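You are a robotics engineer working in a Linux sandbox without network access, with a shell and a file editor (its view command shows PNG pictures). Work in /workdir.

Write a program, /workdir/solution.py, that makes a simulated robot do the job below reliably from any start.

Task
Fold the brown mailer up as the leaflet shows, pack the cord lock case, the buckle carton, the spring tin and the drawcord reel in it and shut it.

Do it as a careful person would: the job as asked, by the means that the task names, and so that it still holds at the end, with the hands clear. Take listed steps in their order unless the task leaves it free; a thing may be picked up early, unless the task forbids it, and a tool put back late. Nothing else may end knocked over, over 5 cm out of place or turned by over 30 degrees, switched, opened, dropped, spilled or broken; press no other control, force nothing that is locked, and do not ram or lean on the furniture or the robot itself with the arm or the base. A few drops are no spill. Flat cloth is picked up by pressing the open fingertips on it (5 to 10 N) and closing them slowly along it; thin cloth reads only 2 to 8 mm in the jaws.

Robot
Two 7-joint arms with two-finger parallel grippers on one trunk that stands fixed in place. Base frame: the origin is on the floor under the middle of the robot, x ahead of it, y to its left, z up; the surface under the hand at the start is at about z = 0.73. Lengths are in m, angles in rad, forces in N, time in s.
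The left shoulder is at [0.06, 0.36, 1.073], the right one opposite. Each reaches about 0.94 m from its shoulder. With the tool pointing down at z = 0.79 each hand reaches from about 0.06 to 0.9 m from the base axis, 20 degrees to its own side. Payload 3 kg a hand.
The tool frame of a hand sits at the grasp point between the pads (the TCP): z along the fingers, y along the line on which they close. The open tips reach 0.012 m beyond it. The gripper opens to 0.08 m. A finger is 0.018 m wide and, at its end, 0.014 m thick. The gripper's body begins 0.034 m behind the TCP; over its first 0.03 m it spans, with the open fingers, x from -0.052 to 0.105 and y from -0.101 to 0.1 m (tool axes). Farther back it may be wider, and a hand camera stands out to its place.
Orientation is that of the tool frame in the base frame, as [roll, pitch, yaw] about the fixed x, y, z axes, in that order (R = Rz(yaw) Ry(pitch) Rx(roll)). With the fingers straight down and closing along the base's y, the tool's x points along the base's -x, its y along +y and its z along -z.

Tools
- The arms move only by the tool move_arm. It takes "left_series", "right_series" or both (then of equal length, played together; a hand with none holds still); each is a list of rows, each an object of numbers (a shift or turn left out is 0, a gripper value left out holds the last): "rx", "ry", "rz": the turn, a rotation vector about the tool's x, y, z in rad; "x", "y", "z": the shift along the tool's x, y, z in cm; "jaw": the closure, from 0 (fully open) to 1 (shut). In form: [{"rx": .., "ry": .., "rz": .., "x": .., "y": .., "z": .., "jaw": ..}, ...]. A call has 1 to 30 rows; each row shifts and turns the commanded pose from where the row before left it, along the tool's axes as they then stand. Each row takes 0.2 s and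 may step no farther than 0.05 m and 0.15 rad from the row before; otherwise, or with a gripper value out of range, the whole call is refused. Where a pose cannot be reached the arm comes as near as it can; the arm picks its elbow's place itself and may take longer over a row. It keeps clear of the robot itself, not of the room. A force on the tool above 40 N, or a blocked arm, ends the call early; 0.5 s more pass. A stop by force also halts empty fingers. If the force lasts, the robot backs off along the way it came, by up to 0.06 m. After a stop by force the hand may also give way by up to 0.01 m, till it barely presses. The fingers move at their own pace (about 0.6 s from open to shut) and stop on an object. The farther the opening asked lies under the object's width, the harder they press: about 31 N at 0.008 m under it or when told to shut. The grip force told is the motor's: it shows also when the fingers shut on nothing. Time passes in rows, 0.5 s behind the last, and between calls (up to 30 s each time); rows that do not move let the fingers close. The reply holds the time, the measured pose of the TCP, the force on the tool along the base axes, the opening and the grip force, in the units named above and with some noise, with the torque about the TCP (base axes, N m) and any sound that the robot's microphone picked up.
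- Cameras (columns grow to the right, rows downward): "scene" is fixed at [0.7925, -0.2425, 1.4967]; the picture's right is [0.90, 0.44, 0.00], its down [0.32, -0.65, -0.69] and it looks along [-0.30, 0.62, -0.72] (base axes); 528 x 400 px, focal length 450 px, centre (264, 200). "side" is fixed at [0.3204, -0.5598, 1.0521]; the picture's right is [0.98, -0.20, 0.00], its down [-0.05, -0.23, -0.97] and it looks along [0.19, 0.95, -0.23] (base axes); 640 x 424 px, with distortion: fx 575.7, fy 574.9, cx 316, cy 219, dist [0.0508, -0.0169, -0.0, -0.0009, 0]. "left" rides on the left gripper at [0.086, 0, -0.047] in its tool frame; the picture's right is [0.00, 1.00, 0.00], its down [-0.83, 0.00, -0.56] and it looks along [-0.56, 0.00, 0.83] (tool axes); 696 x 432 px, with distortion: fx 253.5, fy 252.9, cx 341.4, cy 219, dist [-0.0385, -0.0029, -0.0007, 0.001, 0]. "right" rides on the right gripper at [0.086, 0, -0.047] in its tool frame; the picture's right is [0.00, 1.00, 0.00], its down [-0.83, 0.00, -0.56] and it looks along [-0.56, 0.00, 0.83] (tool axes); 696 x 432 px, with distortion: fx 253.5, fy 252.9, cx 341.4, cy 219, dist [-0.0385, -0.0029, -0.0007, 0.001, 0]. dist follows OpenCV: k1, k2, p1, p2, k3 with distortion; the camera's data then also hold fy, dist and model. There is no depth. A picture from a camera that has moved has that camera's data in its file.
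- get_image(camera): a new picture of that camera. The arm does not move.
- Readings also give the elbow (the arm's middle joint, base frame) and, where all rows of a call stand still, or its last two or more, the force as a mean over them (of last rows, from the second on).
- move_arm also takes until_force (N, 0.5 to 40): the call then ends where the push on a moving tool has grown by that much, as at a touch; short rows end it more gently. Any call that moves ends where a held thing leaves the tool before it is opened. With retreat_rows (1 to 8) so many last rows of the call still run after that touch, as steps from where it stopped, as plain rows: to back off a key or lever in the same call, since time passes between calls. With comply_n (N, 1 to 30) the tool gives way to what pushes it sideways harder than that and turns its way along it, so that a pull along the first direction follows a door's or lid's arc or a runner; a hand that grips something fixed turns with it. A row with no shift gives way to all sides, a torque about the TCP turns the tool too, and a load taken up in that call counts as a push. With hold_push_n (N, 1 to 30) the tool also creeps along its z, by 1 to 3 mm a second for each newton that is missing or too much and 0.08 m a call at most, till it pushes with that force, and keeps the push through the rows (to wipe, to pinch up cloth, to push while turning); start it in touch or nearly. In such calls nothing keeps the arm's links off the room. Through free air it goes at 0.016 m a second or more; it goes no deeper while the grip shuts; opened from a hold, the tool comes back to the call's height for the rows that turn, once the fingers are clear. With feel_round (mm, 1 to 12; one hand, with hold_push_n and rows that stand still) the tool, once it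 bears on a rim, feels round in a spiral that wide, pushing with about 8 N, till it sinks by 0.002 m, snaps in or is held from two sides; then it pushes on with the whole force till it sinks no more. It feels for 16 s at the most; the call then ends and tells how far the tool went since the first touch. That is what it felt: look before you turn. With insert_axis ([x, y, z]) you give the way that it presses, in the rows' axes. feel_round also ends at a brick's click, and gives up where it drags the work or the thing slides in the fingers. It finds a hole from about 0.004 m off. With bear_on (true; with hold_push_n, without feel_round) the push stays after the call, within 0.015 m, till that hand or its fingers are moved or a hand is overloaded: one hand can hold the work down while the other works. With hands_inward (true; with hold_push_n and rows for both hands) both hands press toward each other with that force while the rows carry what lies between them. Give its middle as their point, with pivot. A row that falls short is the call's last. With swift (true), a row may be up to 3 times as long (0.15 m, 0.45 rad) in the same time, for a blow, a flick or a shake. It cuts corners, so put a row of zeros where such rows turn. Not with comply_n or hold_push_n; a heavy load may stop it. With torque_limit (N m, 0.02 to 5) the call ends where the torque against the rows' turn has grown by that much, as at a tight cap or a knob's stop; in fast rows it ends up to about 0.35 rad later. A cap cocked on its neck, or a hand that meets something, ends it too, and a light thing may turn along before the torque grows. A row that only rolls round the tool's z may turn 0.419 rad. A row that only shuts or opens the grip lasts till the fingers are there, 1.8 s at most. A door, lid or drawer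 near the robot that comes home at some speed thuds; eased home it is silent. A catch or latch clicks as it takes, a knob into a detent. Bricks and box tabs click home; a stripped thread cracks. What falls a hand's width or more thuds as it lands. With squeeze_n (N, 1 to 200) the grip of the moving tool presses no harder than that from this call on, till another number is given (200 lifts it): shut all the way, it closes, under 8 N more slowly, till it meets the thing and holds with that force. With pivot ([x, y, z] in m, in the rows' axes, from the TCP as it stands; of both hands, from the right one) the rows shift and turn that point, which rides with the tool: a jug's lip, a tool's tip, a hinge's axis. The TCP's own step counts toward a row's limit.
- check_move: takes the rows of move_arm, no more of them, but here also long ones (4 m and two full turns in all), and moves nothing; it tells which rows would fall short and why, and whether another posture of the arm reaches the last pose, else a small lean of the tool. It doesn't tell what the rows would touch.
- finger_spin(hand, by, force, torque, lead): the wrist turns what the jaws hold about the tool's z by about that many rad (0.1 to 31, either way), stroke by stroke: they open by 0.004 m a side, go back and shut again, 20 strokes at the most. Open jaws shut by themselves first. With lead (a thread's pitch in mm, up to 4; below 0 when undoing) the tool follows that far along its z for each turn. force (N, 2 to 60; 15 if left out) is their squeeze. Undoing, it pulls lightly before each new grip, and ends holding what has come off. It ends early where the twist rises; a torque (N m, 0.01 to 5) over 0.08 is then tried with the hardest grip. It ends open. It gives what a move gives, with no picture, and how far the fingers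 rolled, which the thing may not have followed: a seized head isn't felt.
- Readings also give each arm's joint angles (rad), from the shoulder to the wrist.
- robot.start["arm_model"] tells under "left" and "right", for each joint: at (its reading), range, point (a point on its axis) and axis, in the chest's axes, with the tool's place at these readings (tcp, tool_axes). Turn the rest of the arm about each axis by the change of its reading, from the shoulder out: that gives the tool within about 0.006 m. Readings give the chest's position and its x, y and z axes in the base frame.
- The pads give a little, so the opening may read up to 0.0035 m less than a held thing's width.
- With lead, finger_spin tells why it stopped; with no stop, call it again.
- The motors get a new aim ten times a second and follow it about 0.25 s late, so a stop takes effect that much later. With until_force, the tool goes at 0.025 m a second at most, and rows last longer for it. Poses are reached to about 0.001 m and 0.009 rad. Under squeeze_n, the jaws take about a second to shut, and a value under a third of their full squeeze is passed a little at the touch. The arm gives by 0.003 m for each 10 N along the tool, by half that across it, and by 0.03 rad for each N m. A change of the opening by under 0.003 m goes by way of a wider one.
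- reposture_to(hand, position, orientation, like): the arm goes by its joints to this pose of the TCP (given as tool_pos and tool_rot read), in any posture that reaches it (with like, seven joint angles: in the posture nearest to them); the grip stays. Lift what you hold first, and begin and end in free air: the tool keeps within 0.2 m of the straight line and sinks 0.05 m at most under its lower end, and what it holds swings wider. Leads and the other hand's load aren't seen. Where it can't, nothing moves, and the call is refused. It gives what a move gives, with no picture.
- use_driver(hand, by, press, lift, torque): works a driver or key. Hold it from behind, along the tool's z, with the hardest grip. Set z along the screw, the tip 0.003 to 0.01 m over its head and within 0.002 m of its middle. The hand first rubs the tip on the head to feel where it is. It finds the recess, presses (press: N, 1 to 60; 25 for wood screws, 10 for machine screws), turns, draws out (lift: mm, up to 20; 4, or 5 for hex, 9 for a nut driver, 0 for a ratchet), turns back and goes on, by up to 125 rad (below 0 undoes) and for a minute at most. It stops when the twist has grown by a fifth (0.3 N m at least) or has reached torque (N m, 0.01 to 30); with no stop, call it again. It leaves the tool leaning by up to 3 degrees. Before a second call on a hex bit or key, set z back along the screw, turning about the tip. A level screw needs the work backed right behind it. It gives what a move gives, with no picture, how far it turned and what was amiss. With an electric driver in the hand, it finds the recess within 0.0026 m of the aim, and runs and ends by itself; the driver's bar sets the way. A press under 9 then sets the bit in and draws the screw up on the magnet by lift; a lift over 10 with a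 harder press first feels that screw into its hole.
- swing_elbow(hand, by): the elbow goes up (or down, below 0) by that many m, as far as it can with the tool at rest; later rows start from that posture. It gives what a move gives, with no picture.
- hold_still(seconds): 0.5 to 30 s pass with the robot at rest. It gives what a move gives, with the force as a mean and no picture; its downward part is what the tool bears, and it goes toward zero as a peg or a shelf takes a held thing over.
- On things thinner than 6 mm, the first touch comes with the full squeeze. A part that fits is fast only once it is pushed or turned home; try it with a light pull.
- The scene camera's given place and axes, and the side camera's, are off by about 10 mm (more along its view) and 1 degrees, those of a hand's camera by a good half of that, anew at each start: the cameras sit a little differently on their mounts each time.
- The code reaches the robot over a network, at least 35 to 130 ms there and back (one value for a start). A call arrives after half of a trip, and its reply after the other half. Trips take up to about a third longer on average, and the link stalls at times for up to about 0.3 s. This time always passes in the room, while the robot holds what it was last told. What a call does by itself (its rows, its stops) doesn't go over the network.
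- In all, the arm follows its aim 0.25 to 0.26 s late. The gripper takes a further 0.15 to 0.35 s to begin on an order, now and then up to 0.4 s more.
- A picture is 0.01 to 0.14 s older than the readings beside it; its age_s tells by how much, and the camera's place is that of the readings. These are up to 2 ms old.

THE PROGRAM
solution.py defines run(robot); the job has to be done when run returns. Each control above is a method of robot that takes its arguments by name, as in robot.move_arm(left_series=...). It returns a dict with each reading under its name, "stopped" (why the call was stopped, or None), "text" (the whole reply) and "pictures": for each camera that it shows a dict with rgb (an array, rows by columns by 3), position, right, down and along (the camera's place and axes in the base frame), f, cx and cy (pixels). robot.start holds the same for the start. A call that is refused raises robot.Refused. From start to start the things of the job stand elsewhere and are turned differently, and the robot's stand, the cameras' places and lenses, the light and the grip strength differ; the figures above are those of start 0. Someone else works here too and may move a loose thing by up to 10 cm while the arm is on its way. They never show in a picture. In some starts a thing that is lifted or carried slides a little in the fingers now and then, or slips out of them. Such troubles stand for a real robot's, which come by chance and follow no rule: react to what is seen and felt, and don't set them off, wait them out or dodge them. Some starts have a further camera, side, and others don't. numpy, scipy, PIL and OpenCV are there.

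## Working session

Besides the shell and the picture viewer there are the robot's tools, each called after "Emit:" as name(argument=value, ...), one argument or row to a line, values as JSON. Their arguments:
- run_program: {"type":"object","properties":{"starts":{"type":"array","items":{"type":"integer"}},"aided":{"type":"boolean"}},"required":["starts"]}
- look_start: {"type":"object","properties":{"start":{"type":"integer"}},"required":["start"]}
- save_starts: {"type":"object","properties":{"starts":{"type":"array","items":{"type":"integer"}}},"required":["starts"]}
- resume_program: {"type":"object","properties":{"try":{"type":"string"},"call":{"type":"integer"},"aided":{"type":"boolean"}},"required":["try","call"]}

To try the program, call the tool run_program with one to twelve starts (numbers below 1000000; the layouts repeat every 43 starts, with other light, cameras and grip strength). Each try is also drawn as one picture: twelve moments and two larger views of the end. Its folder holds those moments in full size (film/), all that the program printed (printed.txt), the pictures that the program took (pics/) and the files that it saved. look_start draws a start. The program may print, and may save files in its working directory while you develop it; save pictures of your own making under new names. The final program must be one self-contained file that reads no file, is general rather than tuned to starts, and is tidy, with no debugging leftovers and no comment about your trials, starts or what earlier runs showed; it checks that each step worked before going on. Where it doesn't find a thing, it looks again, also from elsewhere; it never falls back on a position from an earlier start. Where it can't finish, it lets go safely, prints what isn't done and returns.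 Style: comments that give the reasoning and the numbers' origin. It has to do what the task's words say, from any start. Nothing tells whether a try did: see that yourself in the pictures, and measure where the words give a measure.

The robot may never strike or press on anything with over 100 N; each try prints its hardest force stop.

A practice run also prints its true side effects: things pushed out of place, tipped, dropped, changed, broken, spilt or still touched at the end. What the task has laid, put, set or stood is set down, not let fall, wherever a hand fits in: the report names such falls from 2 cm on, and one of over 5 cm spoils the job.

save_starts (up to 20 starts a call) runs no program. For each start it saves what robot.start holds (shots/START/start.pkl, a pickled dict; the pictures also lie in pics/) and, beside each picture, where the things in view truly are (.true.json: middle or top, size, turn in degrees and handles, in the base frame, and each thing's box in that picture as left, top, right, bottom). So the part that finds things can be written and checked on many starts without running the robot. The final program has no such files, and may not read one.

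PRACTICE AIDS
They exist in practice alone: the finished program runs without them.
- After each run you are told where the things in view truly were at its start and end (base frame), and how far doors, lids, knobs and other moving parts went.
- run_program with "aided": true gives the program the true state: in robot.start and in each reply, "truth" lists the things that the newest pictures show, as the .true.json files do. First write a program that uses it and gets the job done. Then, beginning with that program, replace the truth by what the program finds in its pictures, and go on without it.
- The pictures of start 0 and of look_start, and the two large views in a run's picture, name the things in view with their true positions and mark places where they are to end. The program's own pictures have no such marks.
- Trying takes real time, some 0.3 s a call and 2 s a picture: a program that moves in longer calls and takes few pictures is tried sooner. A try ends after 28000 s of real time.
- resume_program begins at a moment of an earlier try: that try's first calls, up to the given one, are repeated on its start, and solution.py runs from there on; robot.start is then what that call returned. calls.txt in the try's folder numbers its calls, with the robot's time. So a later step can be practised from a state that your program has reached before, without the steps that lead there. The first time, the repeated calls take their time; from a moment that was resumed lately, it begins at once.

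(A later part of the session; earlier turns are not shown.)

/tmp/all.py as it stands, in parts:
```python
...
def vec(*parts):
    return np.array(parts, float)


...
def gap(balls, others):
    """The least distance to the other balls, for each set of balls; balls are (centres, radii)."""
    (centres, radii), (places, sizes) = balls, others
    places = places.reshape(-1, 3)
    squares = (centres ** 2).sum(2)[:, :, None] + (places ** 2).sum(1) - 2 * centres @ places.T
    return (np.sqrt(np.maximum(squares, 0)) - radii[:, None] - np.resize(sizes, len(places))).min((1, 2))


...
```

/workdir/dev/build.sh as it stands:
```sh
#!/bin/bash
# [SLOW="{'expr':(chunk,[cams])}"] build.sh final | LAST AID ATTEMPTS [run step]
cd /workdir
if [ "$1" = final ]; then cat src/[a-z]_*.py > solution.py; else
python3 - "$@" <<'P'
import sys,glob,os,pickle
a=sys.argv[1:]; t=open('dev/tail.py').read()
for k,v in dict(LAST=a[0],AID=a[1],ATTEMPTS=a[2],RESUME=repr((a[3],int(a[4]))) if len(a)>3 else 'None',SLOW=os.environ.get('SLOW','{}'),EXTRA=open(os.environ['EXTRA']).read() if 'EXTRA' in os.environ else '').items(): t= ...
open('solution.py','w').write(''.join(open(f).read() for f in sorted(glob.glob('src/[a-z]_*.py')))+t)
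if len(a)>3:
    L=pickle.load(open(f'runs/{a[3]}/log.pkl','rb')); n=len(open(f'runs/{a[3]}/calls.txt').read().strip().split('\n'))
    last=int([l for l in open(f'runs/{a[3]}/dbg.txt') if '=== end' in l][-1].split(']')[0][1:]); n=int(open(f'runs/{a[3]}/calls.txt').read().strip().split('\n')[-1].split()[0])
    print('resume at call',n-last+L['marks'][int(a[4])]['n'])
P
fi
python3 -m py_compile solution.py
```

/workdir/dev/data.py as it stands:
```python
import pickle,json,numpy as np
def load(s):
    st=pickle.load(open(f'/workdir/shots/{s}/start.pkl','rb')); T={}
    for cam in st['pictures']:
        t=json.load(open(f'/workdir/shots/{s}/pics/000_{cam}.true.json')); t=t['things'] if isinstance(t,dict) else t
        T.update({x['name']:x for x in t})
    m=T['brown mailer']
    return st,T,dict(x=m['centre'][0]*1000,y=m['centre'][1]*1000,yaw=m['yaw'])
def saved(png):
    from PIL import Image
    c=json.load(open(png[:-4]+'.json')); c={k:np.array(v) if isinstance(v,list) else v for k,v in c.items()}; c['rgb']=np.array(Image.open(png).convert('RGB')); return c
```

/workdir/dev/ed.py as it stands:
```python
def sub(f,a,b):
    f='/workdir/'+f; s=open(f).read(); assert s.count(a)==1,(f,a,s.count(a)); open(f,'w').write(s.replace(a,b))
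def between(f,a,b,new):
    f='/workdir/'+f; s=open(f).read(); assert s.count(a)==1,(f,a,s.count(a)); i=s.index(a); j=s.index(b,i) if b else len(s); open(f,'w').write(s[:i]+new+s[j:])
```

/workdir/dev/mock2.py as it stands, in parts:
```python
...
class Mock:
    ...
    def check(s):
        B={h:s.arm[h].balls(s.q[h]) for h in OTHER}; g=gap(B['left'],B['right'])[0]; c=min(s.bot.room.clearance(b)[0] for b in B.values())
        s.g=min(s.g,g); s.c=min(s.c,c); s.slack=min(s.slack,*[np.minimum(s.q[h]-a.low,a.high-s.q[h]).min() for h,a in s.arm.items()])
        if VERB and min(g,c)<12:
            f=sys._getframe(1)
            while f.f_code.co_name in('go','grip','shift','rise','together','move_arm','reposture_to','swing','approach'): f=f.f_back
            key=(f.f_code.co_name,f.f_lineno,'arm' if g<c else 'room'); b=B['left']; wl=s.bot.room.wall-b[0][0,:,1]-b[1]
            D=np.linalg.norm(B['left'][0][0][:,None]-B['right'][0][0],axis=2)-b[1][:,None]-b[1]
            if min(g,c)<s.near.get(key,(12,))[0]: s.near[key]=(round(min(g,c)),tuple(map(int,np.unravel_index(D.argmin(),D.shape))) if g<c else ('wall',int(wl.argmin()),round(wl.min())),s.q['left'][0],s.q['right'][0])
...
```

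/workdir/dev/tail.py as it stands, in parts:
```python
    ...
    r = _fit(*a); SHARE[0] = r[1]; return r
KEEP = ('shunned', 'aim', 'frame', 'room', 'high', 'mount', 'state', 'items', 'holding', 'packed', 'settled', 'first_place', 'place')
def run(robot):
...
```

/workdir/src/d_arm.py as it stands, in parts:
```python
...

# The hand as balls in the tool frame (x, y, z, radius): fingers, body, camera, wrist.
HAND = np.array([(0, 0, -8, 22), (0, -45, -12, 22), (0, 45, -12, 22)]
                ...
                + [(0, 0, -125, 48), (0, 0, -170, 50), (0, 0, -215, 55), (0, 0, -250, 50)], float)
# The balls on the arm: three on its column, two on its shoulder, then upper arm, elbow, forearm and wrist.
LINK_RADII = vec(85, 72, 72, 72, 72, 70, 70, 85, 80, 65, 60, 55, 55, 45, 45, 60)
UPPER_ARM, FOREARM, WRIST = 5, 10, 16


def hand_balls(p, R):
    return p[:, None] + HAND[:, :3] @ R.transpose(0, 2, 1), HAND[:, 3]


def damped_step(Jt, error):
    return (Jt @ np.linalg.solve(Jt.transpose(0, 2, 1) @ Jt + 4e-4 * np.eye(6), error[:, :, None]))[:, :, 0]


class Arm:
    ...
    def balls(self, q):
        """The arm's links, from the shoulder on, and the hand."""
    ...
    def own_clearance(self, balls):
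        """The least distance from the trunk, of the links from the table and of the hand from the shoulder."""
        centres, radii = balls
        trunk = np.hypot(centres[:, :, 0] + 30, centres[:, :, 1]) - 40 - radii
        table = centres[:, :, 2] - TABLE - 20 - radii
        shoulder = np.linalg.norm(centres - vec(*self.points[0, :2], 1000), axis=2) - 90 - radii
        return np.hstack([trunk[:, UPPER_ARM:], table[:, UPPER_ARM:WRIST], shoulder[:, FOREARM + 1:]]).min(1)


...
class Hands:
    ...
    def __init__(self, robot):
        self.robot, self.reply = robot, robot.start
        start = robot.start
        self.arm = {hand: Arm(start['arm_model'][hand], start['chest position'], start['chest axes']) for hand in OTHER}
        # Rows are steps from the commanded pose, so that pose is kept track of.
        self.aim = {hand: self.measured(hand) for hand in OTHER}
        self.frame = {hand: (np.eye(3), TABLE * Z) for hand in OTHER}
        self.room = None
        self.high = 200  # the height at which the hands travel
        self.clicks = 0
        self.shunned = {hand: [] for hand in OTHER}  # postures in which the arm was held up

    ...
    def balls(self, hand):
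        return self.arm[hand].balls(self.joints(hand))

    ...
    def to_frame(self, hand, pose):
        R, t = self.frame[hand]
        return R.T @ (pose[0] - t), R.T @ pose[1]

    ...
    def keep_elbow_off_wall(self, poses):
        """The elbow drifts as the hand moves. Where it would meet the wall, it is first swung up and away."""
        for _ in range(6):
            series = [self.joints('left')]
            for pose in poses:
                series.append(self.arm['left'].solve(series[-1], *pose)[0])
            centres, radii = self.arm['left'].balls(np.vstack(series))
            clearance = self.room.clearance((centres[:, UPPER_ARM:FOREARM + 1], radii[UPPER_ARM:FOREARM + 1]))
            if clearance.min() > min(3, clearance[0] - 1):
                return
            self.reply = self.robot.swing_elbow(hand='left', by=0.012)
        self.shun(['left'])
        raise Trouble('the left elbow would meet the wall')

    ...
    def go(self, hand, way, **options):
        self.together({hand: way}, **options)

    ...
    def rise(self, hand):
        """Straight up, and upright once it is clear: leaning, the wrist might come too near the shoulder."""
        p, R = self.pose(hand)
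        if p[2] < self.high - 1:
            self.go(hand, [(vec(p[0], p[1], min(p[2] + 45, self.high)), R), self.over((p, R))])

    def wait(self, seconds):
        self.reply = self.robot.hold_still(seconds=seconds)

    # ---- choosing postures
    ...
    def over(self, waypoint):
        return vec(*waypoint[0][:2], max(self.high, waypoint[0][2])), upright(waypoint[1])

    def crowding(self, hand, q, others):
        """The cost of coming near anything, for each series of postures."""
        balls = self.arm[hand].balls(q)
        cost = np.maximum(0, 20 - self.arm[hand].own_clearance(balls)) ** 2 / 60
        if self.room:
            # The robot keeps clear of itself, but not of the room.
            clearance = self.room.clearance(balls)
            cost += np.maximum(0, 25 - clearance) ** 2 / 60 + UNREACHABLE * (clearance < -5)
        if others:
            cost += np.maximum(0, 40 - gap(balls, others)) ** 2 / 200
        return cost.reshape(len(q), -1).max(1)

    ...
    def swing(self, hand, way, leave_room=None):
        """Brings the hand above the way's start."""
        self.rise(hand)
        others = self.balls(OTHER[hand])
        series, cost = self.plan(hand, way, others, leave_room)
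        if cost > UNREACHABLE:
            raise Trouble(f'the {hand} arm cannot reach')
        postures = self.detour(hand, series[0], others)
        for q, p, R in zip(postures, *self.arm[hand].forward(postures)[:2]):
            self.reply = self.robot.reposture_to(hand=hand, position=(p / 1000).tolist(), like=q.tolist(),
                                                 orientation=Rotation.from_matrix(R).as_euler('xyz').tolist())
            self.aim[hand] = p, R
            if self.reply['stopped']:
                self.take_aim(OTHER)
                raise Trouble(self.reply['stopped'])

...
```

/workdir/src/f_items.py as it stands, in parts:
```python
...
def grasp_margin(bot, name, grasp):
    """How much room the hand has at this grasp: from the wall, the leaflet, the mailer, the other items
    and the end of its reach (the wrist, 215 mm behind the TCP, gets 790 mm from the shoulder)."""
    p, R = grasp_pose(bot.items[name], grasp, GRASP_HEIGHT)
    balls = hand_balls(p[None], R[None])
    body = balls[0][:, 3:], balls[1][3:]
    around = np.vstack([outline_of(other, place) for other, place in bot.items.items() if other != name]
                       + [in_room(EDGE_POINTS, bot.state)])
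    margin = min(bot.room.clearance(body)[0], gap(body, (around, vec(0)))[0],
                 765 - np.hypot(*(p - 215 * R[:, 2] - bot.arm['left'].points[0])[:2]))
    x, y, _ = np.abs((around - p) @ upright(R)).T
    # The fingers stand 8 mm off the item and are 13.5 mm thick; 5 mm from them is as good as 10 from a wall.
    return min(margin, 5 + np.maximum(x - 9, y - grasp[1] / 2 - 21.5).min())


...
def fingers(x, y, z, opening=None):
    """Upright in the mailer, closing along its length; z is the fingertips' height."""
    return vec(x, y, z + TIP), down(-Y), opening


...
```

```bash
cd /workdir/dev; cat > t1.py <<'E'
from ed import *
between('src/d_arm.py',"# The hand as balls","# The balls on the arm","""# The hand as balls in the tool frame (x, y, z, radius): body, camera, wrist and, last, three for the fingers.
HAND = np.array([(0, y, z, r) for y in (-78, -40, 0, 40, 78) for z, r in ((-54, 26), (-78, 31))]
                + [(94, 0, -59, 22), (60, 0, -78, 12), (-40, 0, -60, 22), (0, -68, -122, 30), (0, 90, -100, 20)]
                + [(0, 0, -125, 48), (0, 0, -170, 50), (0, 0, -215, 55), (0, 0, -250, 50)]
                + [(0, 0, -8, 22), (0, -45, -12, 22), (0, 45, -12, 22)], float)
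""")
sub('src/d_arm.py',"UPPER_ARM, FOREARM, WRIST = 5, 10, 16\n","UPPER_ARM, WRIST, FLANGE, FINGERS = 5, 11, 16, -3  # where these parts begin among an arm's balls\n")
sub('src/d_arm.py',"table[:, UPPER_ARM:WRIST], shoulder[:, FOREARM + 1:]","table[:, UPPER_ARM:FLANGE], shoulder[:, WRIST:]")
sub('src/d_arm.py',"""            centres, radii = self.arm['left'].balls(np.vstack(series))
            clearance = self.room.clearance((centres[:, UPPER_ARM:FOREARM + 1], radii[UPPER_ARM:FOREARM + 1]))
""","""            clearance = self.room.clearance(some(self.arm['left'].balls(np.vstack(series)), UPPER_ARM, WRIST))
""")
sub('src/d_arm.py',"def damped_step(","def some(balls, first, end):\n    return balls[0][:, first:end], balls[1][first:end]\n\n\ndef damped_step(")
sub('src/d_arm.py',"clearance = self.room.clearance(balls)","clearance = self.room.clearance(some(balls, UPPER_ARM, FINGERS))")
sub('src/d_arm.py',"            cost += np.maximum(0, 40 - gap(balls, others)) ** 2 / 200\n","""            # It stops at a gap of 5 mm or less between these balls.
            apart = gap(balls, others)
            cost += np.maximum(0, 40 - apart) ** 2 / 200 + np.maximum(0, 14 - apart)
""")
sub('src/f_items.py',"""    balls = hand_balls(p[None], R[None])
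    body = balls[0][:, 3:], balls[1][3:]
""","""    body = some(hand_balls(p[None], R[None]), 0, FINGERS)
""")
sub('dev/mock2.py',"c=min(s.bot.room.clearance(b)[0] for b in B.values())","c=min(s.bot.room.clearance(some(b,0,-3))[0] for b in B.values())")
E
python3 t1.py; (LAST=1 python3 mock2.py -v 27; LAST=2 python3 mock2.py 18 8) > /tmp/a.txt &  LAST=2 python3 mock2.py 1 10 12; wait; cat /tmp/a.txt
```

```text
1 X420/490 Y84 sim 75 cpu 21 [c] ('right', 15, array([-60.,  28.]))  2:c14
10 X389/490 Y32 sim 60 cpu 21 [] ('right', 13, array([-60.,  28.]))  2:c13
12 X395/490 Y142 sim 60 cpu 17 [] ('right', 6, array([-60.,  28.])) 
0 finding the things sim 18 cpu 6.5 cost 6.2 gap 115 room 63 slack 0.13 jump 0.00
      swing pick left 11 n19 slack 0.12@ 18 3 q6 0.21 jump 0.33 own 92@13 room -9@5 gap 384@ 0 8 12 [ 0.1  0.5 -0.3  1.8  0.1  0.9 -1.1] [-0.2  0.5  0.1  2.2  0.6  0.4 -1.8]
      ('pick', 1138, 'room') (8, ('wall', 26, 65), array([-0.1,  0.8, -0. ,  1.9,  0.6,  0.4, -1.5]), array([ 0.4, -0.3, -0.1,  2.5, -0. ,  1. , -1.2]))
      ('pick', 1139, 'room') (8, ('wall', 26, 65), array([-0.1,  0.8, -0. ,  1.9,  0.6,  0.4, -1.5]), array([ 0.4, -0.3, -0.1,  2.5, -0. ,  1. , -1.2]))
1 making room sim 28 cpu 4.8 cost 10.9 gap 320 room 8 slack 0.10 jump 0.37
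27 X353/488 Y84 sim 46 cpu 11 [bd]   1:c11
18 X401/490 Y24 sim 75 cpu 23 [s] ('right', 16, array([-60.,  28.]))  1:c11r1 2:c14
8 X420/490 Y78 sim 63 cpu 19 [] ('right', 24, array([-60.,  28.]))  2:c24g3
```

```bash
cd /workdir/dev; cat > t1.py <<'E'
from ed import *
sub('src/d_arm.py',"""            self.go(hand, [(vec(p[0], p[1], min(p[2] + 45, self.high)), R), self.over((p, R))])
""","""            try:
                self.go(hand, [(vec(p[0], p[1], min(p[2] + 45, self.high)), R), self.over((p, R))])
            except Trouble:
                self.go(hand, [self.to_frame(hand, self.came_from[hand])])
""")
sub('src/d_arm.py',"        self.frame = {hand: (np.eye(3)","        self.came_from = dict(self.aim)  # where the last swing ended: a way out if the hand is held up\n        self.frame = {hand: (np.eye(3)")
sub('src/d_arm.py',"            self.aim[hand] = p, R\n","            self.aim[hand] = self.came_from[hand] = p, R\n")
sub('dev/tail.py',"KEEP = ('shunned',","KEEP = ('shunned', 'came_from',")
E
python3 t1.py; cd ..; dev/build.sh 99 0 4
```

```text
(no output)
```

Emit:
run_program(
  starts=[4,8,10,18,20,27,1,3,15,36,39,41],
  aided=true,
)

```text
start 4: the program ran to its end; ended at 387 s after 169 calls; force stops 2, the hardest at 40 N; side effects: none; picture: runs/057_start4/film.png
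truly, at the start (base frame, m): brown mailer middle [0.5, 0.119, 0.731], turned -157.0 degrees; cord lock case middle [0.672, 0.325, 0.741], turned -88.0 degrees; brown mailer inside top [0.501, 0.115, 0.733], turned -157.0 degrees; buckle carton middle [0.426, 0.284, 0.74], turned 79.0 degrees; spring tin middle [0.731, 0.405, 0.74], turned -178.0 degrees; drawcord reel middle [0.593, 0.369, 0.74], turned 145.0 degrees; brown mailer right outer wall middle [0.387, 0.071, 0.731], turned to -0.0 degrees (shut 90.0, open 0.0); brown mailer right back ear middle [0.427, -0.002, 0.731], turned to 0.0 degrees (shut 90.0, open 0.0); brown mailer right wall top middle [0.357, 0.058, 0.731], turned to -0.0 degrees (shut 90.0, open 0.0); brown mailer right inner wall middle [0.328, 0.046, 0.731], turned to -0.0 degrees (shut 90.0, open 0.0); brown mailer right front ear middle [0.362, 0.151, 0.731], turned to -0.0 degrees (shut 90.0, open 0.0); brown mailer back wall middle [0.533, 0.041, 0.731], turned to -0.0 degrees (shut 90.0, open 0.0); brown mailer right lid wing middle [0.47, -0.076, 0.731], turned to 0.0 degrees (shut 90.0, open 0.0); brown mailer front wall middle [0.467, 0.196, 0.731], turned to 0.0 degrees (shut 90.0, open 0.0); brown mailer lid middle [0.565, -0.035, 0.731], turned to -0.0 degrees (shut 90.0, open 0.0); brown mailer left back ear middle [0.637, 0.087, 0.731], turned to 0.0 degrees (shut 90.0, open 0.0)
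truly, at the end (base frame, m): brown mailer middle [0.422, 0.028, 0.732], turned -93.0 degrees; cord lock case middle [0.672, 0.325, 0.741], turned -88.0 degrees; brown mailer inside top [0.426, 0.028, 0.733], turned -93.0 degrees; buckle carton middle [0.405, 0.319, 0.74], turned 13.0 degrees; spring tin middle [0.731, 0.405, 0.74], turned -178.0 degrees; drawcord reel middle [0.593, 0.369, 0.74], turned 145.0 degrees; brown mailer tuck flap middle [0.499, 0.024, 0.882], turned to 0.8 degrees (shut 90.0, open 0.0); brown mailer lid middle [0.518, 0.023, 0.805], turned to 82.7 degrees (shut 90.0, open 0.0); brown mailer right lid wing middle [0.513, -0.08, 0.806], turned to -1.2 degrees (shut 90.0, open 0.0); brown mailer left lid wing middle [0.524, 0.126, 0.806], turned to -1.2 degrees (shut 90.0, open 0.0); brown mailer right front ear middle [0.351, -0.083, 0.757], turned to 0.0 degrees (shut 90.0, open 0.0); brown mailer right inner wall middle [0.413, -0.159, 0.732], turned to 0.8 degrees (shut 90.0, open 0.0); brown mailer right wall top middle [0.414, -0.127, 0.732], turned to -0.8 degrees (shut 90.0, open 0.0); brown mailer right outer wall middle [0.416, -0.095, 0.732], turned to 0.0 degrees (shut 90.0, open 0.0); brown mailer right back ear middle [0.497, -0.09, 0.742], turned to 0.1 degrees (shut 90.0, open 0.0); brown mailer back wall middle [0.504, 0.024, 0.742], turned to 21.3 degrees (shut 90.0, open 0.0)
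truly, parts that move: brown mailer right outer wall turns from 90 (shut) to 0 (open) degrees: -0 at the start, -0.1 to 0.9 on the way, 0 at the end; brown mailer right back ear turns from 90 (shut) to 0 (open) degrees: 0 at the start, 0 to 0.1 on the way, 0.1 at the end; brown mailer right wall top turns from 90 (shut) to 0 (open) degrees: -0 at the start, -1.2 to -0 on the way, -0.8 at the end; brown mailer right inner wall turns from 90 (shut) to 0 (open) degrees: -0 at the start, -0 to 1.4 on the way, 0.8 at the end; brown mailer right front ear turns from 90 (shut) to 0 (open) degrees: -0 at the start, -0 to -0 on the way, 0 at the end; brown mailer back wall turns from 90 (shut) to 0 (open) degrees: -0 at the start, -0.1 to 43.9 on the way, 21.3 at the end; brown mailer right lid wing turns from 90 (shut) to 0 (open) degrees: 0 at the start, -5.8 to 0.1 on the way, -1.2 at the end; brown mailer front wall turns from 90 (shut) to 0 (open) degrees: 0 at the start, 0 to 124.8 on the way, 68.5 at the end
[169] === end t=387 real 600 B=21 F=68? L=83 M(0,-1,2) y-0 t

start 8: the program ran to its end; ended at 291 s after 108 calls; force stops 0; side effects: none; picture: runs/057_start8/film.png
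truly, at the start (base frame, m): brown mailer middle [0.416, 0.18, 0.731], turned -114.0 degrees; cord lock case middle [0.704, 0.323, 0.741], turned 119.0 degrees; brown mailer inside top [0.419, 0.178, 0.733], turned -114.0 degrees; buckle carton middle [0.596, 0.391, 0.74], turned 163.0 degrees; spring tin middle [0.56, 0.487, 0.74], turned -5.0 degrees; drawcord reel middle [0.635, 0.507, 0.74], turned 32.0 degrees; brown mailer right back ear middle [0.444, 0.041, 0.731], turned to 0.0 degrees (shut 90.0, open 0.0); brown mailer right outer wall middle [0.365, 0.068, 0.731], turned to -0.0 degrees (shut 90.0, open 0.0); brown mailer right wall top middle [0.352, 0.039, 0.731], turned to 0.0 degrees (shut 90.0, open 0.0); brown mailer left front ear middle [0.387, 0.318, 0.731], turned to -0.0 degrees (shut 90.0, open 0.0); brown mailer right inner wall middle [0.339, 0.01, 0.731], turned to 0.0 degrees (shut 90.0, open 0.0); brown mailer right lid wing middle [0.526, 0.016, 0.731], turned to 0.0 degrees (shut 90.0, open 0.0); brown mailer back wall middle [0.493, 0.145, 0.731], turned to -0.0 degrees (shut 90.0, open 0.0); brown mailer right front ear middle [0.293, 0.11, 0.731], turned to -0.0 degrees (shut 90.0, open 0.0); brown mailer left inner wall middle [0.492, 0.35, 0.731], turned to 0.0 degrees (shut 90.0, open 0.0); brown mailer left wall top middle [0.479, 0.321, 0.731], turned to 0.0 degrees (shut 90.0, open 0.0)
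truly, at the end (base frame, m): brown mailer middle [0.433, 0.175, 0.731], turned -107.0 degrees; cord lock case middle [0.704, 0.323, 0.741], turned 119.0 degrees; brown mailer inside top [0.437, 0.174, 0.733], turned -107.0 degrees; buckle carton middle [0.596, 0.391, 0.74], turned 163.0 degrees; spring tin middle [0.56, 0.487, 0.74], turned -5.0 degrees; drawcord reel middle [0.635, 0.507, 0.74], turned 32.0 degrees; brown mailer left back ear middle [0.546, 0.26, 0.732], turned to 0.1 degrees (shut 90.0, open 0.0); brown mailer left outer wall middle [0.469, 0.292, 0.732], turned to 0.1 degrees (shut 90.0, open 0.0); brown mailer front wall middle [0.353, 0.199, 0.732], turned to 0.2 degrees (shut 90.0, open 0.0); brown mailer back wall middle [0.514, 0.15, 0.732], turned to 0.0 degrees (shut 90.0, open 0.0); brown mailer left wall top middle [0.478, 0.323, 0.732], turned to -0.0 degrees (shut 90.0, open 0.0); brown mailer right front ear middle [0.321, 0.09, 0.732], turned to 0.0 degrees (shut 90.0, open 0.0); brown mailer left inner wall middle [0.487, 0.354, 0.732], turned to -0.0 degrees (shut 90.0, open 0.0); brown mailer left lid wing middle [0.624, 0.225, 0.732], turned to 0.0 degrees (shut 90.0, open 0.0); brown mailer left front ear middle [0.387, 0.308, 0.732], turned to 0.0 degrees (shut 90.0, open 0.0); brown mailer lid middle [0.594, 0.126, 0.732], turned to -0.0 degrees (shut 90.0, open 0.0)
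truly, parts that move: brown mailer right back ear turns from 90 (shut) to 0 (open) degrees: 0 at the start, 0 to 0 on the way, 0 at the end; brown mailer right outer wall turns from 90 (shut) to 0 (open) degrees: -0 at the start, -0 to 0.1 on the way, 0.1 at the end; brown mailer right wall top turns from 90 (shut) to 0 (open) degrees: 0 at the start, 0 to 0 on the way, -0 at the end; brown mailer left front ear turns from 90 (shut) to 0 (open) degrees: -0 at the start, -0 to -0 on the way, 0 at the end; brown mailer right inner wall turns from 90 (shut) to 0 (open) degrees: 0 at the start, 0 to 0 on the way, 0 at the end; brown mailer right lid wing turns from 90 (shut) to 0 (open) degrees: 0 at the start, 0 to 0 on the way, 0 at the end; brown mailer back wall turns from 90 (shut) to 0 (open) degrees: -0 at the start, -0 to -0 on the way, 0 at the end; brown mailer right front ear turns from 90 (shut) to 0 (open) degrees: -0 at the start, -0 to -0 on the way, 0 at the end
[108] === end t=291 real 512  M(-1,4,1) y2 t0

start 10: the program ran to its end; ended at 255 s after 98 calls; force stops 0; side effects: none; picture: runs/057_start10/film.png
truly, at the start (base frame, m): brown mailer middle [0.393, 0.119, 0.731], turned -79.0 degrees; cord lock case middle [0.58, 0.456, 0.741], turned 24.0 degrees; brown mailer inside top [0.397, 0.12, 0.733], turned -79.0 degrees; buckle carton middle [0.49, 0.357, 0.74], turned -107.0 degrees; spring tin middle [0.628, 0.312, 0.74], turned 75.0 degrees; drawcord reel middle [0.435, 0.455, 0.74], turned -148.0 degrees; brown mailer right lid wing middle [0.578, 0.05, 0.731], turned to 0.0 degrees (shut 90.0, open 0.0); brown mailer right back ear middle [0.496, 0.023, 0.731], turned to 0.0 degrees (shut 90.0, open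 0.0); brown mailer lid middle [0.557, 0.151, 0.731], turned to -0.0 degrees (shut 90.0, open 0.0); brown mailer back wall middle [0.476, 0.135, 0.731], turned to -0.0 degrees (shut 90.0, open 0.0); brown mailer tuck flap middle [0.635, 0.167, 0.731], turned to -0.0 degrees (shut 90.0, open 0.0); brown mailer right outer wall middle [0.416, -0.001, 0.731], turned to -0.0 degrees (shut 90.0, open 0.0); brown mailer right wall top middle [0.423, -0.033, 0.731], turned to 0.0 degrees (shut 90.0, open 0.0); brown mailer right inner wall middle [0.429, -0.064, 0.731], turned to 0.0 degrees (shut 90.0, open 0.0); brown mailer left inner wall middle [0.356, 0.302, 0.731], turned to 0.0 degrees (shut 90.0, open 0.0); brown mailer left wall top middle [0.362, 0.271, 0.731], turned to 0.0 degrees (shut 90.0, open 0.0)
truly, at the end (base frame, m): brown mailer middle [0.401, 0.12, 0.731], turned -76.0 degrees; cord lock case middle [0.58, 0.456, 0.741], turned 24.0 degrees; brown mailer inside top [0.404, 0.121, 0.733], turned -76.0 degrees; buckle carton middle [0.49, 0.357, 0.74], turned -107.0 degrees; spring tin middle [0.628, 0.312, 0.74], turned 75.0 degrees; drawcord reel middle [0.435, 0.455, 0.74], turned -148.0 degrees; brown mailer left back ear middle [0.453, 0.251, 0.732], turned to 0.1 degrees (shut 90.0, open 0.0); brown mailer left outer wall middle [0.37, 0.239, 0.732], turned to 0.0 degrees (shut 90.0, open 0.0); brown mailer front wall middle [0.319, 0.099, 0.732], turned to 0.1 degrees (shut 90.0, open 0.0); brown mailer back wall middle [0.483, 0.141, 0.732], turned to 0.0 degrees (shut 90.0, open 0.0); brown mailer left wall top middle [0.363, 0.27, 0.732], turned to -0.0 degrees (shut 90.0, open 0.0); brown mailer right front ear middle [0.348, -0.011,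 0.732], turned to 0.0 degrees (shut 90.0, open 0.0); brown mailer left inner wall middle [0.355, 0.301, 0.732], turned to -0.0 degrees (shut 90.0, open 0.0); brown mailer left lid wing middle [0.538, 0.261, 0.732], turned to 0.0 degrees (shut 90.0, open 0.0); brown mailer left front ear middle [0.292, 0.21, 0.732], turned to 0.0 degrees (shut 90.0, open 0.0); brown mailer lid middle [0.563, 0.161, 0.732], turned to -0.0 degrees (shut 90.0, open 0.0)
truly, parts that move: brown mailer right lid wing turns from 90 (shut) to 0 (open) degrees: 0 at the start, 0 to 0 on the way, 0 at the end; brown mailer right back ear turns from 90 (shut) to 0 (open) degrees: 0 at the start, 0 to 0 on the way, 0 at the end; brown mailer lid turns from 90 (shut) to 0 (open) degrees: -0 at the start, -0 to -0 on the way, -0 at the end; brown mailer back wall turns from 90 (shut) to 0 (open) degrees: -0 at the start, -0 to -0 on the way, 0 at the end; brown mailer tuck flap turns from 90 (shut) to 0 (open) degrees: -0 at the start, -0 to -0 on the way, -0 at the end; brown mailer right outer wall turns from 90 (shut) to 0 (open) degrees: -0 at the start, -0 to -0 on the way, 0 at the end; brown mailer right wall top turns from 90 (shut) to 0 (open) degrees: 0 at the start, 0 to 0 on the way, -0 at the end; brown mailer right inner wall turns from 90 (shut) to 0 (open) degrees: 0 at the start, 0 to 0 on the way, -0 at the end
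[98] === end t=254 real 527  M(-1,3,1) y1 t0

start 18: the program ran to its end; ended at 282 s after 116 calls; force stops 1, the hardest at 40 N; side effects: none; picture: runs/057_start18/film.png
truly, at the start (base frame, m): brown mailer middle [0.334, 0.074, 0.731], turned -91.0 degrees; cord lock case middle [0.643, 0.242, 0.741], turned -78.0 degrees; brown mailer inside top [0.338, 0.074, 0.733], turned -91.0 degrees; buckle carton middle [0.492, 0.298, 0.74], turned -152.0 degrees; spring tin middle [0.603, 0.522, 0.74], turned -121.0 degrees; drawcord reel middle [0.393, 0.359, 0.74], turned -154.0 degrees; brown mailer lid middle [0.501, 0.072, 0.731], turned to -0.0 degrees (shut 90.0, open 0.0); brown mailer back wall middle [0.418, 0.073, 0.731], turned to -0.0 degrees (shut 90.0, open 0.0); brown mailer left lid wing middle [0.503, 0.175, 0.731], turned to 0.0 degrees (shut 90.0, open 0.0); brown mailer tuck flap middle [0.58, 0.071, 0.731], turned to -0.0 degrees (shut 90.0, open 0.0); brown mailer right lid wing middle [0.501, -0.031, 0.731], turned to 0.0 degrees (shut 90.0, open 0.0); brown mailer left back ear middle [0.418, 0.187, 0.731], turned to 0.0 degrees (shut 90.0, open 0.0); brown mailer right back ear middle [0.416, -0.042, 0.731], turned to 0.0 degrees (shut 90.0, open 0.0); brown mailer left outer wall middle [0.335, 0.196, 0.731], turned to -0.0 degrees (shut 90.0, open 0.0); brown mailer left inner wall middle [0.335, 0.26, 0.731], turned to 0.0 degrees (shut 90.0, open 0.0); brown mailer right outer wall middle [0.332, -0.049, 0.731], turned to -0.0 degrees (shut 90.0, open 0.0)
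truly, at the end (base frame, m): brown mailer middle [0.353, 0.075, 0.732], turned -82.0 degrees; cord lock case middle [0.643, 0.242, 0.741], turned -78.0 degrees; brown mailer inside top [0.357, 0.075, 0.733], turned -82.0 degrees; buckle carton middle [0.492, 0.298, 0.74], turned -152.0 degrees; spring tin middle [0.604, 0.418, 0.74], turned -121.0 degrees; drawcord reel middle [0.393, 0.359, 0.74], turned -154.0 degrees; brown mailer left back ear middle [0.42, 0.199, 0.732], turned to 0.1 degrees (shut 90.0, open 0.0); brown mailer left outer wall middle [0.337, 0.196, 0.732], turned to 0.0 degrees (shut 90.0, open 0.0); brown mailer front wall middle [0.27, 0.063, 0.732], turned to 0.2 degrees (shut 90.0, open 0.0); brown mailer back wall middle [0.437, 0.086, 0.731], turned to 0.0 degrees (shut 90.0, open 0.0); brown mailer left wall top middle [0.332, 0.228, 0.732], turned to -0.0 degrees (shut 90.0, open 0.0); brown mailer right front ear middle [0.286, -0.05, 0.732], turned to 0.0 degrees (shut 90.0, open 0.0); brown mailer left inner wall middle [0.328, 0.26, 0.732], turned to -0.0 degrees (shut 90.0, open 0.0); brown mailer left lid wing middle [0.506, 0.2, 0.732], turned to 0.0 degrees (shut 90.0, open 0.0); brown mailer left front ear middle [0.255, 0.177, 0.732], turned to 0.1 degrees (shut 90.0, open 0.0); brown mailer lid middle [0.519, 0.097, 0.732], turned to 0.0 degrees (shut 90.0, open 0.0)
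truly, parts that move: brown mailer lid turns from 90 (shut) to 0 (open) degrees: -0 at the start, -0 to 0.1 on the way, 0 at the end; brown mailer back wall turns from 90 (shut) to 0 (open) degrees: -0 at the start, -0 to -0 on the way, 0 at the end; brown mailer left lid wing turns from 90 (shut) to 0 (open) degrees: 0 at the start, 0 to 0 on the way, 0 at the end; brown mailer tuck flap turns from 90 (shut) to 0 (open) degrees: -0 at the start, -0 to -0 on the way, -0 at the end; brown mailer right lid wing turns from 90 (shut) to 0 (open) degrees: 0 at the start, 0 to 0 on the way, 0 at the end; brown mailer left back ear turns from 90 (shut) to 0 (open) degrees: 0 at the start, 0 to 0.1 on the way, 0.1 at the end; brown mailer right back ear turns from 90 (shut) to 0 (open) degrees: 0 at the start, 0 to 0 on the way, 0 at the end; brown mailer left outer wall turns from 90 (shut) to 0 (open) degrees: -0 at the start, -0 to 0.1 on the way, 0 at the end
[116] === end t=282 real 558  M(-0,6,2) y2 t0

start 20: the program ran to its end; ended at 254 s after 104 calls; force stops 0; side effects: none; picture: runs/057_start20/film.png
truly, at the start (base frame, m): brown mailer middle [0.464, 0.171, 0.731], turned -118.0 degrees; cord lock case middle [0.429, 0.438, 0.741], turned -10.0 degrees; brown mailer inside top [0.467, 0.169, 0.733], turned -118.0 degrees; buckle carton middle [0.587, 0.532, 0.74], turned 15.0 degrees; spring tin middle [0.337, 0.357, 0.74], turned 50.0 degrees; drawcord reel middle [0.507, 0.45, 0.74], turned 107.0 degrees; brown mailer right back ear middle [0.483, 0.031, 0.731], turned to 0.0 degrees (shut 90.0, open 0.0); brown mailer right outer wall middle [0.406, 0.063, 0.731], turned to -0.0 degrees (shut 90.0, open 0.0); brown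 mailer right lid wing middle [0.563, 0.0, 0.731], turned to 0.0 degrees (shut 90.0, open 0.0); brown mailer right wall top middle [0.391, 0.034, 0.731], turned to 0.0 degrees (shut 90.0, open 0.0); brown mailer back wall middle [0.538, 0.131, 0.731], turned to -0.0 degrees (shut 90.0, open 0.0); brown mailer right inner wall middle [0.375, 0.006, 0.731], turned to 0.0 degrees (shut 90.0, open 0.0); brown mailer lid middle [0.611, 0.091, 0.731], turned to -0.0 degrees (shut 90.0, open 0.0); brown mailer right front ear middle [0.336, 0.109, 0.731], turned to -0.0 degrees (shut 90.0, open 0.0); liner ring middle [0.425, -0.165, 0.75], turned -90.0 degrees; brown mailer front wall middle [0.39, 0.211, 0.731], turned to 0.0 degrees (shut 90.0, open 0.0)
truly, at the end (base frame, m): brown mailer middle [0.472, 0.166, 0.732], turned -111.0 degrees; cord lock case middle [0.429, 0.438, 0.741], turned -10.0 degrees; brown mailer inside top [0.476, 0.164, 0.733], turned -111.0 degrees; buckle carton middle [0.587, 0.532, 0.74], turned 15.0 degrees; spring tin middle [0.62, 0.408, 0.74], turned -25.0 degrees; drawcord reel middle [0.507, 0.45, 0.74], turned 107.0 degrees; brown mailer left back ear middle [0.591, 0.242, 0.732], turned to 0.5 degrees (shut 90.0, open 0.0); brown mailer left outer wall middle [0.516, 0.28, 0.732], turned to 0.1 degrees (shut 90.0, open 0.0); brown mailer front wall middle [0.394, 0.196, 0.732], turned to 0.2 degrees (shut 90.0, open 0.0); brown mailer back wall middle [0.551, 0.135, 0.732], turned to 0.0 degrees (shut 90.0, open 0.0); brown mailer left wall top middle [0.528, 0.31, 0.732], turned to -0.0 degrees (shut 90.0, open 0.0); brown mailer right front ear middle [0.354, 0.089, 0.732], turned to -0.0 degrees (shut 90.0, open 0.0); brown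 mailer left inner wall middle [0.54, 0.34, 0.732], turned to -0.0 degrees (shut 90.0, open 0.0); brown mailer left lid wing middle [0.666, 0.201, 0.732], turned to 0.4 degrees (shut 90.0, open 0.0); brown mailer left front ear middle [0.436, 0.302, 0.732], turned to 0.0 degrees (shut 90.0, open 0.0); brown mailer lid middle [0.629, 0.105, 0.732], turned to -0.0 degrees (shut 90.0, open 0.0)
truly, parts that move: brown mailer right back ear turns from 90 (shut) to 0 (open) degrees: 0 at the start, 0 to 0 on the way, 0 at the end; brown mailer right outer wall turns from 90 (shut) to 0 (open) degrees: -0 at the start, -0 to 0.1 on the way, 0.1 at the end; brown mailer right lid wing turns from 90 (shut) to 0 (open) degrees: 0 at the start, 0 to 0 on the way, 0 at the end; brown mailer right wall top turns from 90 (shut) to 0 (open) degrees: 0 at the start, 0 to 0 on the way, -0 at the end; brown mailer back wall turns from 90 (shut) to 0 (open) degrees: -0 at the start, -0 to -0 on the way, 0 at the end; brown mailer right inner wall turns from 90 (shut) to 0 (open) degrees: 0 at the start, 0 to 0 on the way, 0 at the end; brown mailer lid turns from 90 (shut) to 0 (open) degrees: -0 at the start, -0 to 0.1 on the way, -0 at the end; brown mailer right front ear turns from 90 (shut) to 0 (open) degrees: -0 at the start, -0 to -0 on the way, -0 at the end
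[104] === end t=254 real 457  M(-1,6,2) y3 t0

start 27: the program ran to its end; ended at 344 s after 131 calls; force stops 0; side effects: none; picture: runs/057_start27/film.png
truly, at the start (base frame, m): brown mailer middle [0.461, 0.128, 0.731], turned -147.0 degrees; cord lock case middle [0.576, 0.405, 0.741], turned 103.0 degrees; brown mailer inside top [0.463, 0.125, 0.733], turned -147.0 degrees; buckle carton middle [0.705, 0.43, 0.74], turned -157.0 degrees; spring tin middle [0.438, 0.526, 0.74], turned 109.0 degrees; drawcord reel middle [0.464, 0.341, 0.74], turned 166.0 degrees; brown mailer left lid wing middle [0.639, 0.042, 0.731], turned to 0.0 degrees (shut 90.0, open 0.0); brown mailer lid middle [0.551, -0.013, 0.731], turned to -0.0 degrees (shut 90.0, open 0.0); brown mailer tuck flap middle [0.594, -0.079, 0.731], turned to -0.0 degrees (shut 90.0, open 0.0); brown mailer left back ear middle [0.602, 0.12, 0.731], turned to 0.0 degrees (shut 90.0, open 0.0); mailer leaflet middle [0.788, 0.134, 0.863], turned -80.0 degrees; brown mailer back wall middle [0.507, 0.057, 0.731], turned to -0.0 degrees (shut 90.0, open 0.0); brown mailer right lid wing middle [0.465, -0.069, 0.731], turned to 0.0 degrees (shut 90.0, open 0.0); brown mailer left outer wall middle [0.564, 0.194, 0.731], turned to -0.0 degrees (shut 90.0, open 0.0); brown mailer left wall top middle [0.592, 0.212, 0.731], turned to 0.0 degrees (shut 90.0, open 0.0); brown mailer right back ear middle [0.41, -0.003, 0.731], turned to 0.0 degrees (shut 90.0, open 0.0)
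truly, at the end (base frame, m): brown mailer middle [0.468, 0.115, 0.732], turned -140.0 degrees; cord lock case middle [0.576, 0.405, 0.741], turned 103.0 degrees; brown mailer inside top [0.471, 0.112, 0.733], turned -140.0 degrees; buckle carton middle [0.378, 0.414, 0.74], turned 169.0 degrees; spring tin middle [0.438, 0.526, 0.74], turned 109.0 degrees; drawcord reel middle [0.469, 0.374, 0.74], turned 151.0 degrees; brown mailer left back ear middle [0.609, 0.125, 0.732], turned to 0.6 degrees (shut 90.0, open 0.0); brown mailer front wall middle [0.414, 0.179, 0.732], turned to 0.4 degrees (shut 90.0, open 0.0); brown mailer left outer wall middle [0.562, 0.193, 0.732], turned to 0.4 degrees (shut 90.0, open 0.0); brown mailer left wall top middle [0.587, 0.214, 0.732], turned to -0.0 degrees (shut 90.0, open 0.0); brown mailer right front ear middle [0.327, 0.105, 0.732], turned to 0.1 degrees (shut 90.0, open 0.0); brown mailer back wall middle [0.523, 0.05, 0.731], turned to -0.0 degrees (shut 90.0, open 0.0); brown mailer left lid wing middle [0.655, 0.052, 0.732], turned to 0.4 degrees (shut 90.0, open 0.0); mailer leaflet middle [0.788, 0.134, 0.863], turned -80.0 degrees; brown mailer left inner wall middle [0.611, 0.235, 0.732], turned to -0.0 degrees (shut 90.0, open 0.0); brown mailer lid middle [0.576, -0.014, 0.732], turned to 0.0 degrees (shut 90.0, open 0.0)
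truly, parts that move: brown mailer left lid wing turns from 90 (shut) to 0 (open) degrees: 0 at the start, 0 to 0.4 on the way, 0.4 at the end; brown mailer lid turns from 90 (shut) to 0 (open) degrees: -0 at the start, -0 to 0.1 on the way, 0 at the end; brown mailer tuck flap turns from 90 (shut) to 0 (open) degrees: -0 at the start, -0 to -0 on the way, -0 at the end; brown mailer left back ear turns from 90 (shut) to 0 (open) degrees: 0 at the start, 0 to 0.6 on the way, 0.6 at the end; brown mailer back wall turns from 90 (shut) to 0 (open) degrees: -0 at the start, -0 to -0 on the way, -0 at the end; brown mailer right lid wing turns from 90 (shut) to 0 (open) degrees: 0 at the start, 0 to 0 on the way, 0 at the end; brown mailer left outer wall turns from 90 (shut) to 0 (open) degrees: -0 at the start, -0 to 0.6 on the way, 0.4 at the end; brown mailer left wall top turns from 90 (shut) to 0 (open) degrees: 0 at the start, 0 to 0 on the way, -0 at the end
[131] === end t=344 real 569  M(2,3,2) y2 t0

start 1: the program ran to its end; ended at 248 s after 99 calls; force stops 0; side effects: none; picture: runs/057_start1/film.png
truly, at the start (base frame, m): brown mailer middle [0.407, 0.123, 0.731], turned -76.0 degrees; cord lock case middle [0.71, 0.515, 0.741], turned -104.0 degrees; brown mailer inside top [0.411, 0.124, 0.733], turned -76.0 degrees; buckle carton middle [0.647, 0.332, 0.74], turned 173.0 degrees; spring tin middle [0.52, 0.343, 0.74], turned -155.0 degrees; drawcord reel middle [0.427, 0.523, 0.74], turned 56.0 degrees; brown mailer right back ear middle [0.516, 0.033, 0.731], turned to 0.0 degrees (shut 90.0, open 0.0); brown mailer back wall middle [0.489, 0.144, 0.731], turned to -0.0 degrees (shut 90.0, open 0.0); brown mailer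 right lid wing middle [0.596, 0.065, 0.731], turned to 0.0 degrees (shut 90.0, open 0.0); brown mailer right outer wall middle [0.438, 0.004, 0.731], turned to -0.0 degrees (shut 90.0, open 0.0); brown mailer right wall top middle [0.446, -0.027, 0.731], turned to 0.0 degrees (shut 90.0, open 0.0); brown mailer lid middle [0.569, 0.165, 0.731], turned to -0.0 degrees (shut 90.0, open 0.0); brown mailer right inner wall middle [0.454, -0.058, 0.731], turned to 0.0 degrees (shut 90.0, open 0.0); brown mailer right front ear middle [0.355, -0.009, 0.731], turned to -0.0 degrees (shut 90.0, open 0.0); brown mailer tuck flap middle [0.646, 0.185, 0.731], turned to -0.0 degrees (shut 90.0, open 0.0); brown mailer front wall middle [0.326, 0.102, 0.731], turned to 0.0 degrees (shut 90.0, open 0.0)
truly, at the end (base frame, m): brown mailer middle [0.414, 0.125, 0.732], turned -72.0 degrees; cord lock case middle [0.708, 0.474, 0.741], turned -173.0 degrees; brown mailer inside top [0.418, 0.127, 0.733], turned -72.0 degrees; buckle carton middle [0.647, 0.332, 0.74], turned 173.0 degrees; spring tin middle [0.52, 0.343, 0.74], turned -155.0 degrees; drawcord reel middle [0.427, 0.523, 0.74], turned 56.0 degrees; brown mailer back wall middle [0.494, 0.151, 0.731], turned to 0.0 degrees (shut 90.0, open 0.0); brown mailer right back ear middle [0.528, 0.042, 0.732], turned to 0.0 degrees (shut 90.0, open 0.0); brown mailer right outer wall middle [0.451, 0.009, 0.732], turned to 0.0 degrees (shut 90.0, open 0.0); brown mailer lid middle [0.573, 0.177, 0.732], turned to 0.0 degrees (shut 90.0, open 0.0); brown mailer right lid wing middle [0.606, 0.079, 0.732], turned to 0.0 degrees (shut 90.0, open 0.0); brown mailer right wall top middle [0.461, -0.022, 0.732], turned to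 -0.0 degrees (shut 90.0, open 0.0); brown mailer front wall middle [0.334, 0.1, 0.732], turned to 0.7 degrees (shut 90.0, open 0.0); brown mailer left back ear middle [0.458, 0.26, 0.732], turned to 0.1 degrees (shut 90.0, open 0.0); brown mailer right inner wall middle [0.471, -0.052, 0.732], turned to -0.0 degrees (shut 90.0, open 0.0); brown mailer right front ear middle [0.37, -0.009, 0.732], turned to -0.0 degrees (shut 90.0, open 0.0)
truly, parts that move: brown mailer right back ear turns from 90 (shut) to 0 (open) degrees: 0 at the start, 0 to 0 on the way, 0 at the end; brown mailer back wall turns from 90 (shut) to 0 (open) degrees: -0 at the start, -0 to -0 on the way, 0 at the end; brown mailer right lid wing turns from 90 (shut) to 0 (open) degrees: 0 at the start, 0 to 0 on the way, 0 at the end; brown mailer right outer wall turns from 90 (shut) to 0 (open) degrees: -0 at the start, -0 to -0 on the way, 0 at the end; brown mailer right wall top turns from 90 (shut) to 0 (open) degrees: 0 at the start, 0 to 0 on the way, -0 at the end; brown mailer lid turns from 90 (shut) to 0 (open) degrees: -0 at the start, -0 to -0 on the way, 0 at the end; brown mailer right inner wall turns from 90 (shut) to 0 (open) degrees: 0 at the start, 0 to 0 on the way, -0 at the end; brown mailer right front ear turns from 90 (shut) to 0 (open) degrees: -0 at the start, -0 to -0 on the way, -0 at the end
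[99] === end t=248 real 482  M(-1,2,2) y-0 t0

start 3: the program ran to its end; ended at 417 s after 179 calls; force stops 0; side effects: none; picture: runs/057_start3/film.png
truly, at the start (base frame, m): brown mailer middle [0.573, 0.222, 0.731], turned 127.0 degrees; cord lock case middle [0.57, 0.44, 0.741], turned 166.0 degrees; brown mailer inside top [0.57, 0.22, 0.733], turned 127.0 degrees; buckle carton middle [0.432, 0.491, 0.74], turned 53.0 degrees; spring tin middle [0.711, 0.405, 0.74], turned -156.0 degrees; drawcord reel middle [0.668, 0.574, 0.74], turned 146.0 degrees; brown mailer right inner wall middle [0.462, 0.372, 0.731], turned to 0.0 degrees (shut 90.0, open 0.0); brown mailer tuck flap middle [0.375, 0.075, 0.731], turned to -0.0 degrees (shut 90.0, open 0.0); brown mailer right wall top middle [0.481, 0.346, 0.731], turned to 0.0 degrees (shut 90.0, open 0.0); brown mailer lid middle [0.439, 0.122, 0.731], turned to -0.0 degrees (shut 90.0, open 0.0); brown mailer left lid wing middle [0.5, 0.039, 0.731], turned to 0.0 degrees (shut 90.0, open 0.0); brown mailer right back ear middle [0.438, 0.264, 0.731], turned to 0.0 degrees (shut 90.0, open 0.0); brown mailer right outer wall middle [0.5, 0.32, 0.731], turned to -0.0 degrees (shut 90.0, open 0.0); liner ring middle [0.475, -0.115, 0.75], turned -90.0 degrees; brown mailer right lid wing middle [0.377, 0.205, 0.731], turned to 0.0 degrees (shut 90.0, open 0.0); brown mailer back wall middle [0.505, 0.172, 0.731], turned to -0.0 degrees (shut 90.0, open 0.0)
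truly, at the end (base frame, m): brown mailer middle [0.416, 0.177, 0.732], turned -91.0 degrees; cord lock case middle [0.59, 0.473, 0.741], turned -165.0 degrees; brown mailer inside top [0.42, 0.177, 0.733], turned -91.0 degrees; buckle carton middle [0.432, 0.491, 0.74], turned 53.0 degrees; spring tin middle [0.711, 0.405, 0.74], turned -156.0 degrees; drawcord reel middle [0.668, 0.574, 0.74], turned 146.0 degrees; brown mailer tuck flap middle [0.481, 0.176, 0.883], turned to 1.0 degrees (shut 90.0, open 0.0); brown mailer lid middle [0.507, 0.176, 0.808], turned to 82.6 degrees (shut 90.0, open 0.0); brown mailer right lid wing middle [0.506, 0.073, 0.809], turned to -1.4 degrees (shut 90.0, open 0.0); brown mailer left lid wing middle [0.508, 0.279, 0.809], turned to -1.4 degrees (shut 90.0, open 0.0); brown mailer right front ear middle [0.349, 0.063, 0.757], turned to -0.0 degrees (shut 90.0, open 0.0); brown mailer right inner wall middle [0.414, -0.01, 0.731], turned to 0.6 degrees (shut 90.0, open 0.0); brown mailer right wall top middle [0.414, 0.022, 0.732], turned to -0.7 degrees (shut 90.0, open 0.0); brown mailer right outer wall middle [0.415, 0.054, 0.732], turned to 0.1 degrees (shut 90.0, open 0.0); liner ring middle [0.476, -0.115, 0.75], turned -90.0 degrees; brown mailer back wall middle [0.498, 0.176, 0.744], turned to 25.8 degrees (shut 90.0, open 0.0)
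truly, parts that move: brown mailer right inner wall turns from 90 (shut) to 0 (open) degrees: 0 at the start, 0 to 1.2 on the way, 0.6 at the end; brown mailer tuck flap turns from 90 (shut) to 0 (open) degrees: -0 at the start, -0 to 1.2 on the way, 1 at the end; brown mailer right wall top turns from 90 (shut) to 0 (open) degrees: 0 at the start, -1.1 to 0 on the way, -0.7 at the end; brown mailer lid turns from 90 (shut) to 0 (open) degrees: -0 at the start, -0.9 to 135.5 on the way, 82.6 at the end; brown mailer left lid wing turns from 90 (shut) to 0 (open) degrees: 0 at the start, -1.4 to 1.7 on the way, -1.4 at the end; brown mailer right back ear turns from 90 (shut) to 0 (open) degrees: 0 at the start, 0 to 0.1 on the way, 0 at the end; brown mailer right outer wall turns from 90 (shut) to 0 (open) degrees: -0 at the start, -0 to 0.2 on the way, 0.1 at the end; brown mailer right lid wing turns from 90 (shut) to 0 (open) degrees: 0 at the start, -1.4 to 0.1 on the way, -1.4 at the end
[179] === end t=417 real 620 L=83 B=26 F=69? M(-1,-0,2) y-1

start 15: the program ran to its end; ended at 285 s after 120 calls; force stops 0; side effects: none; picture: runs/057_start15/film.png
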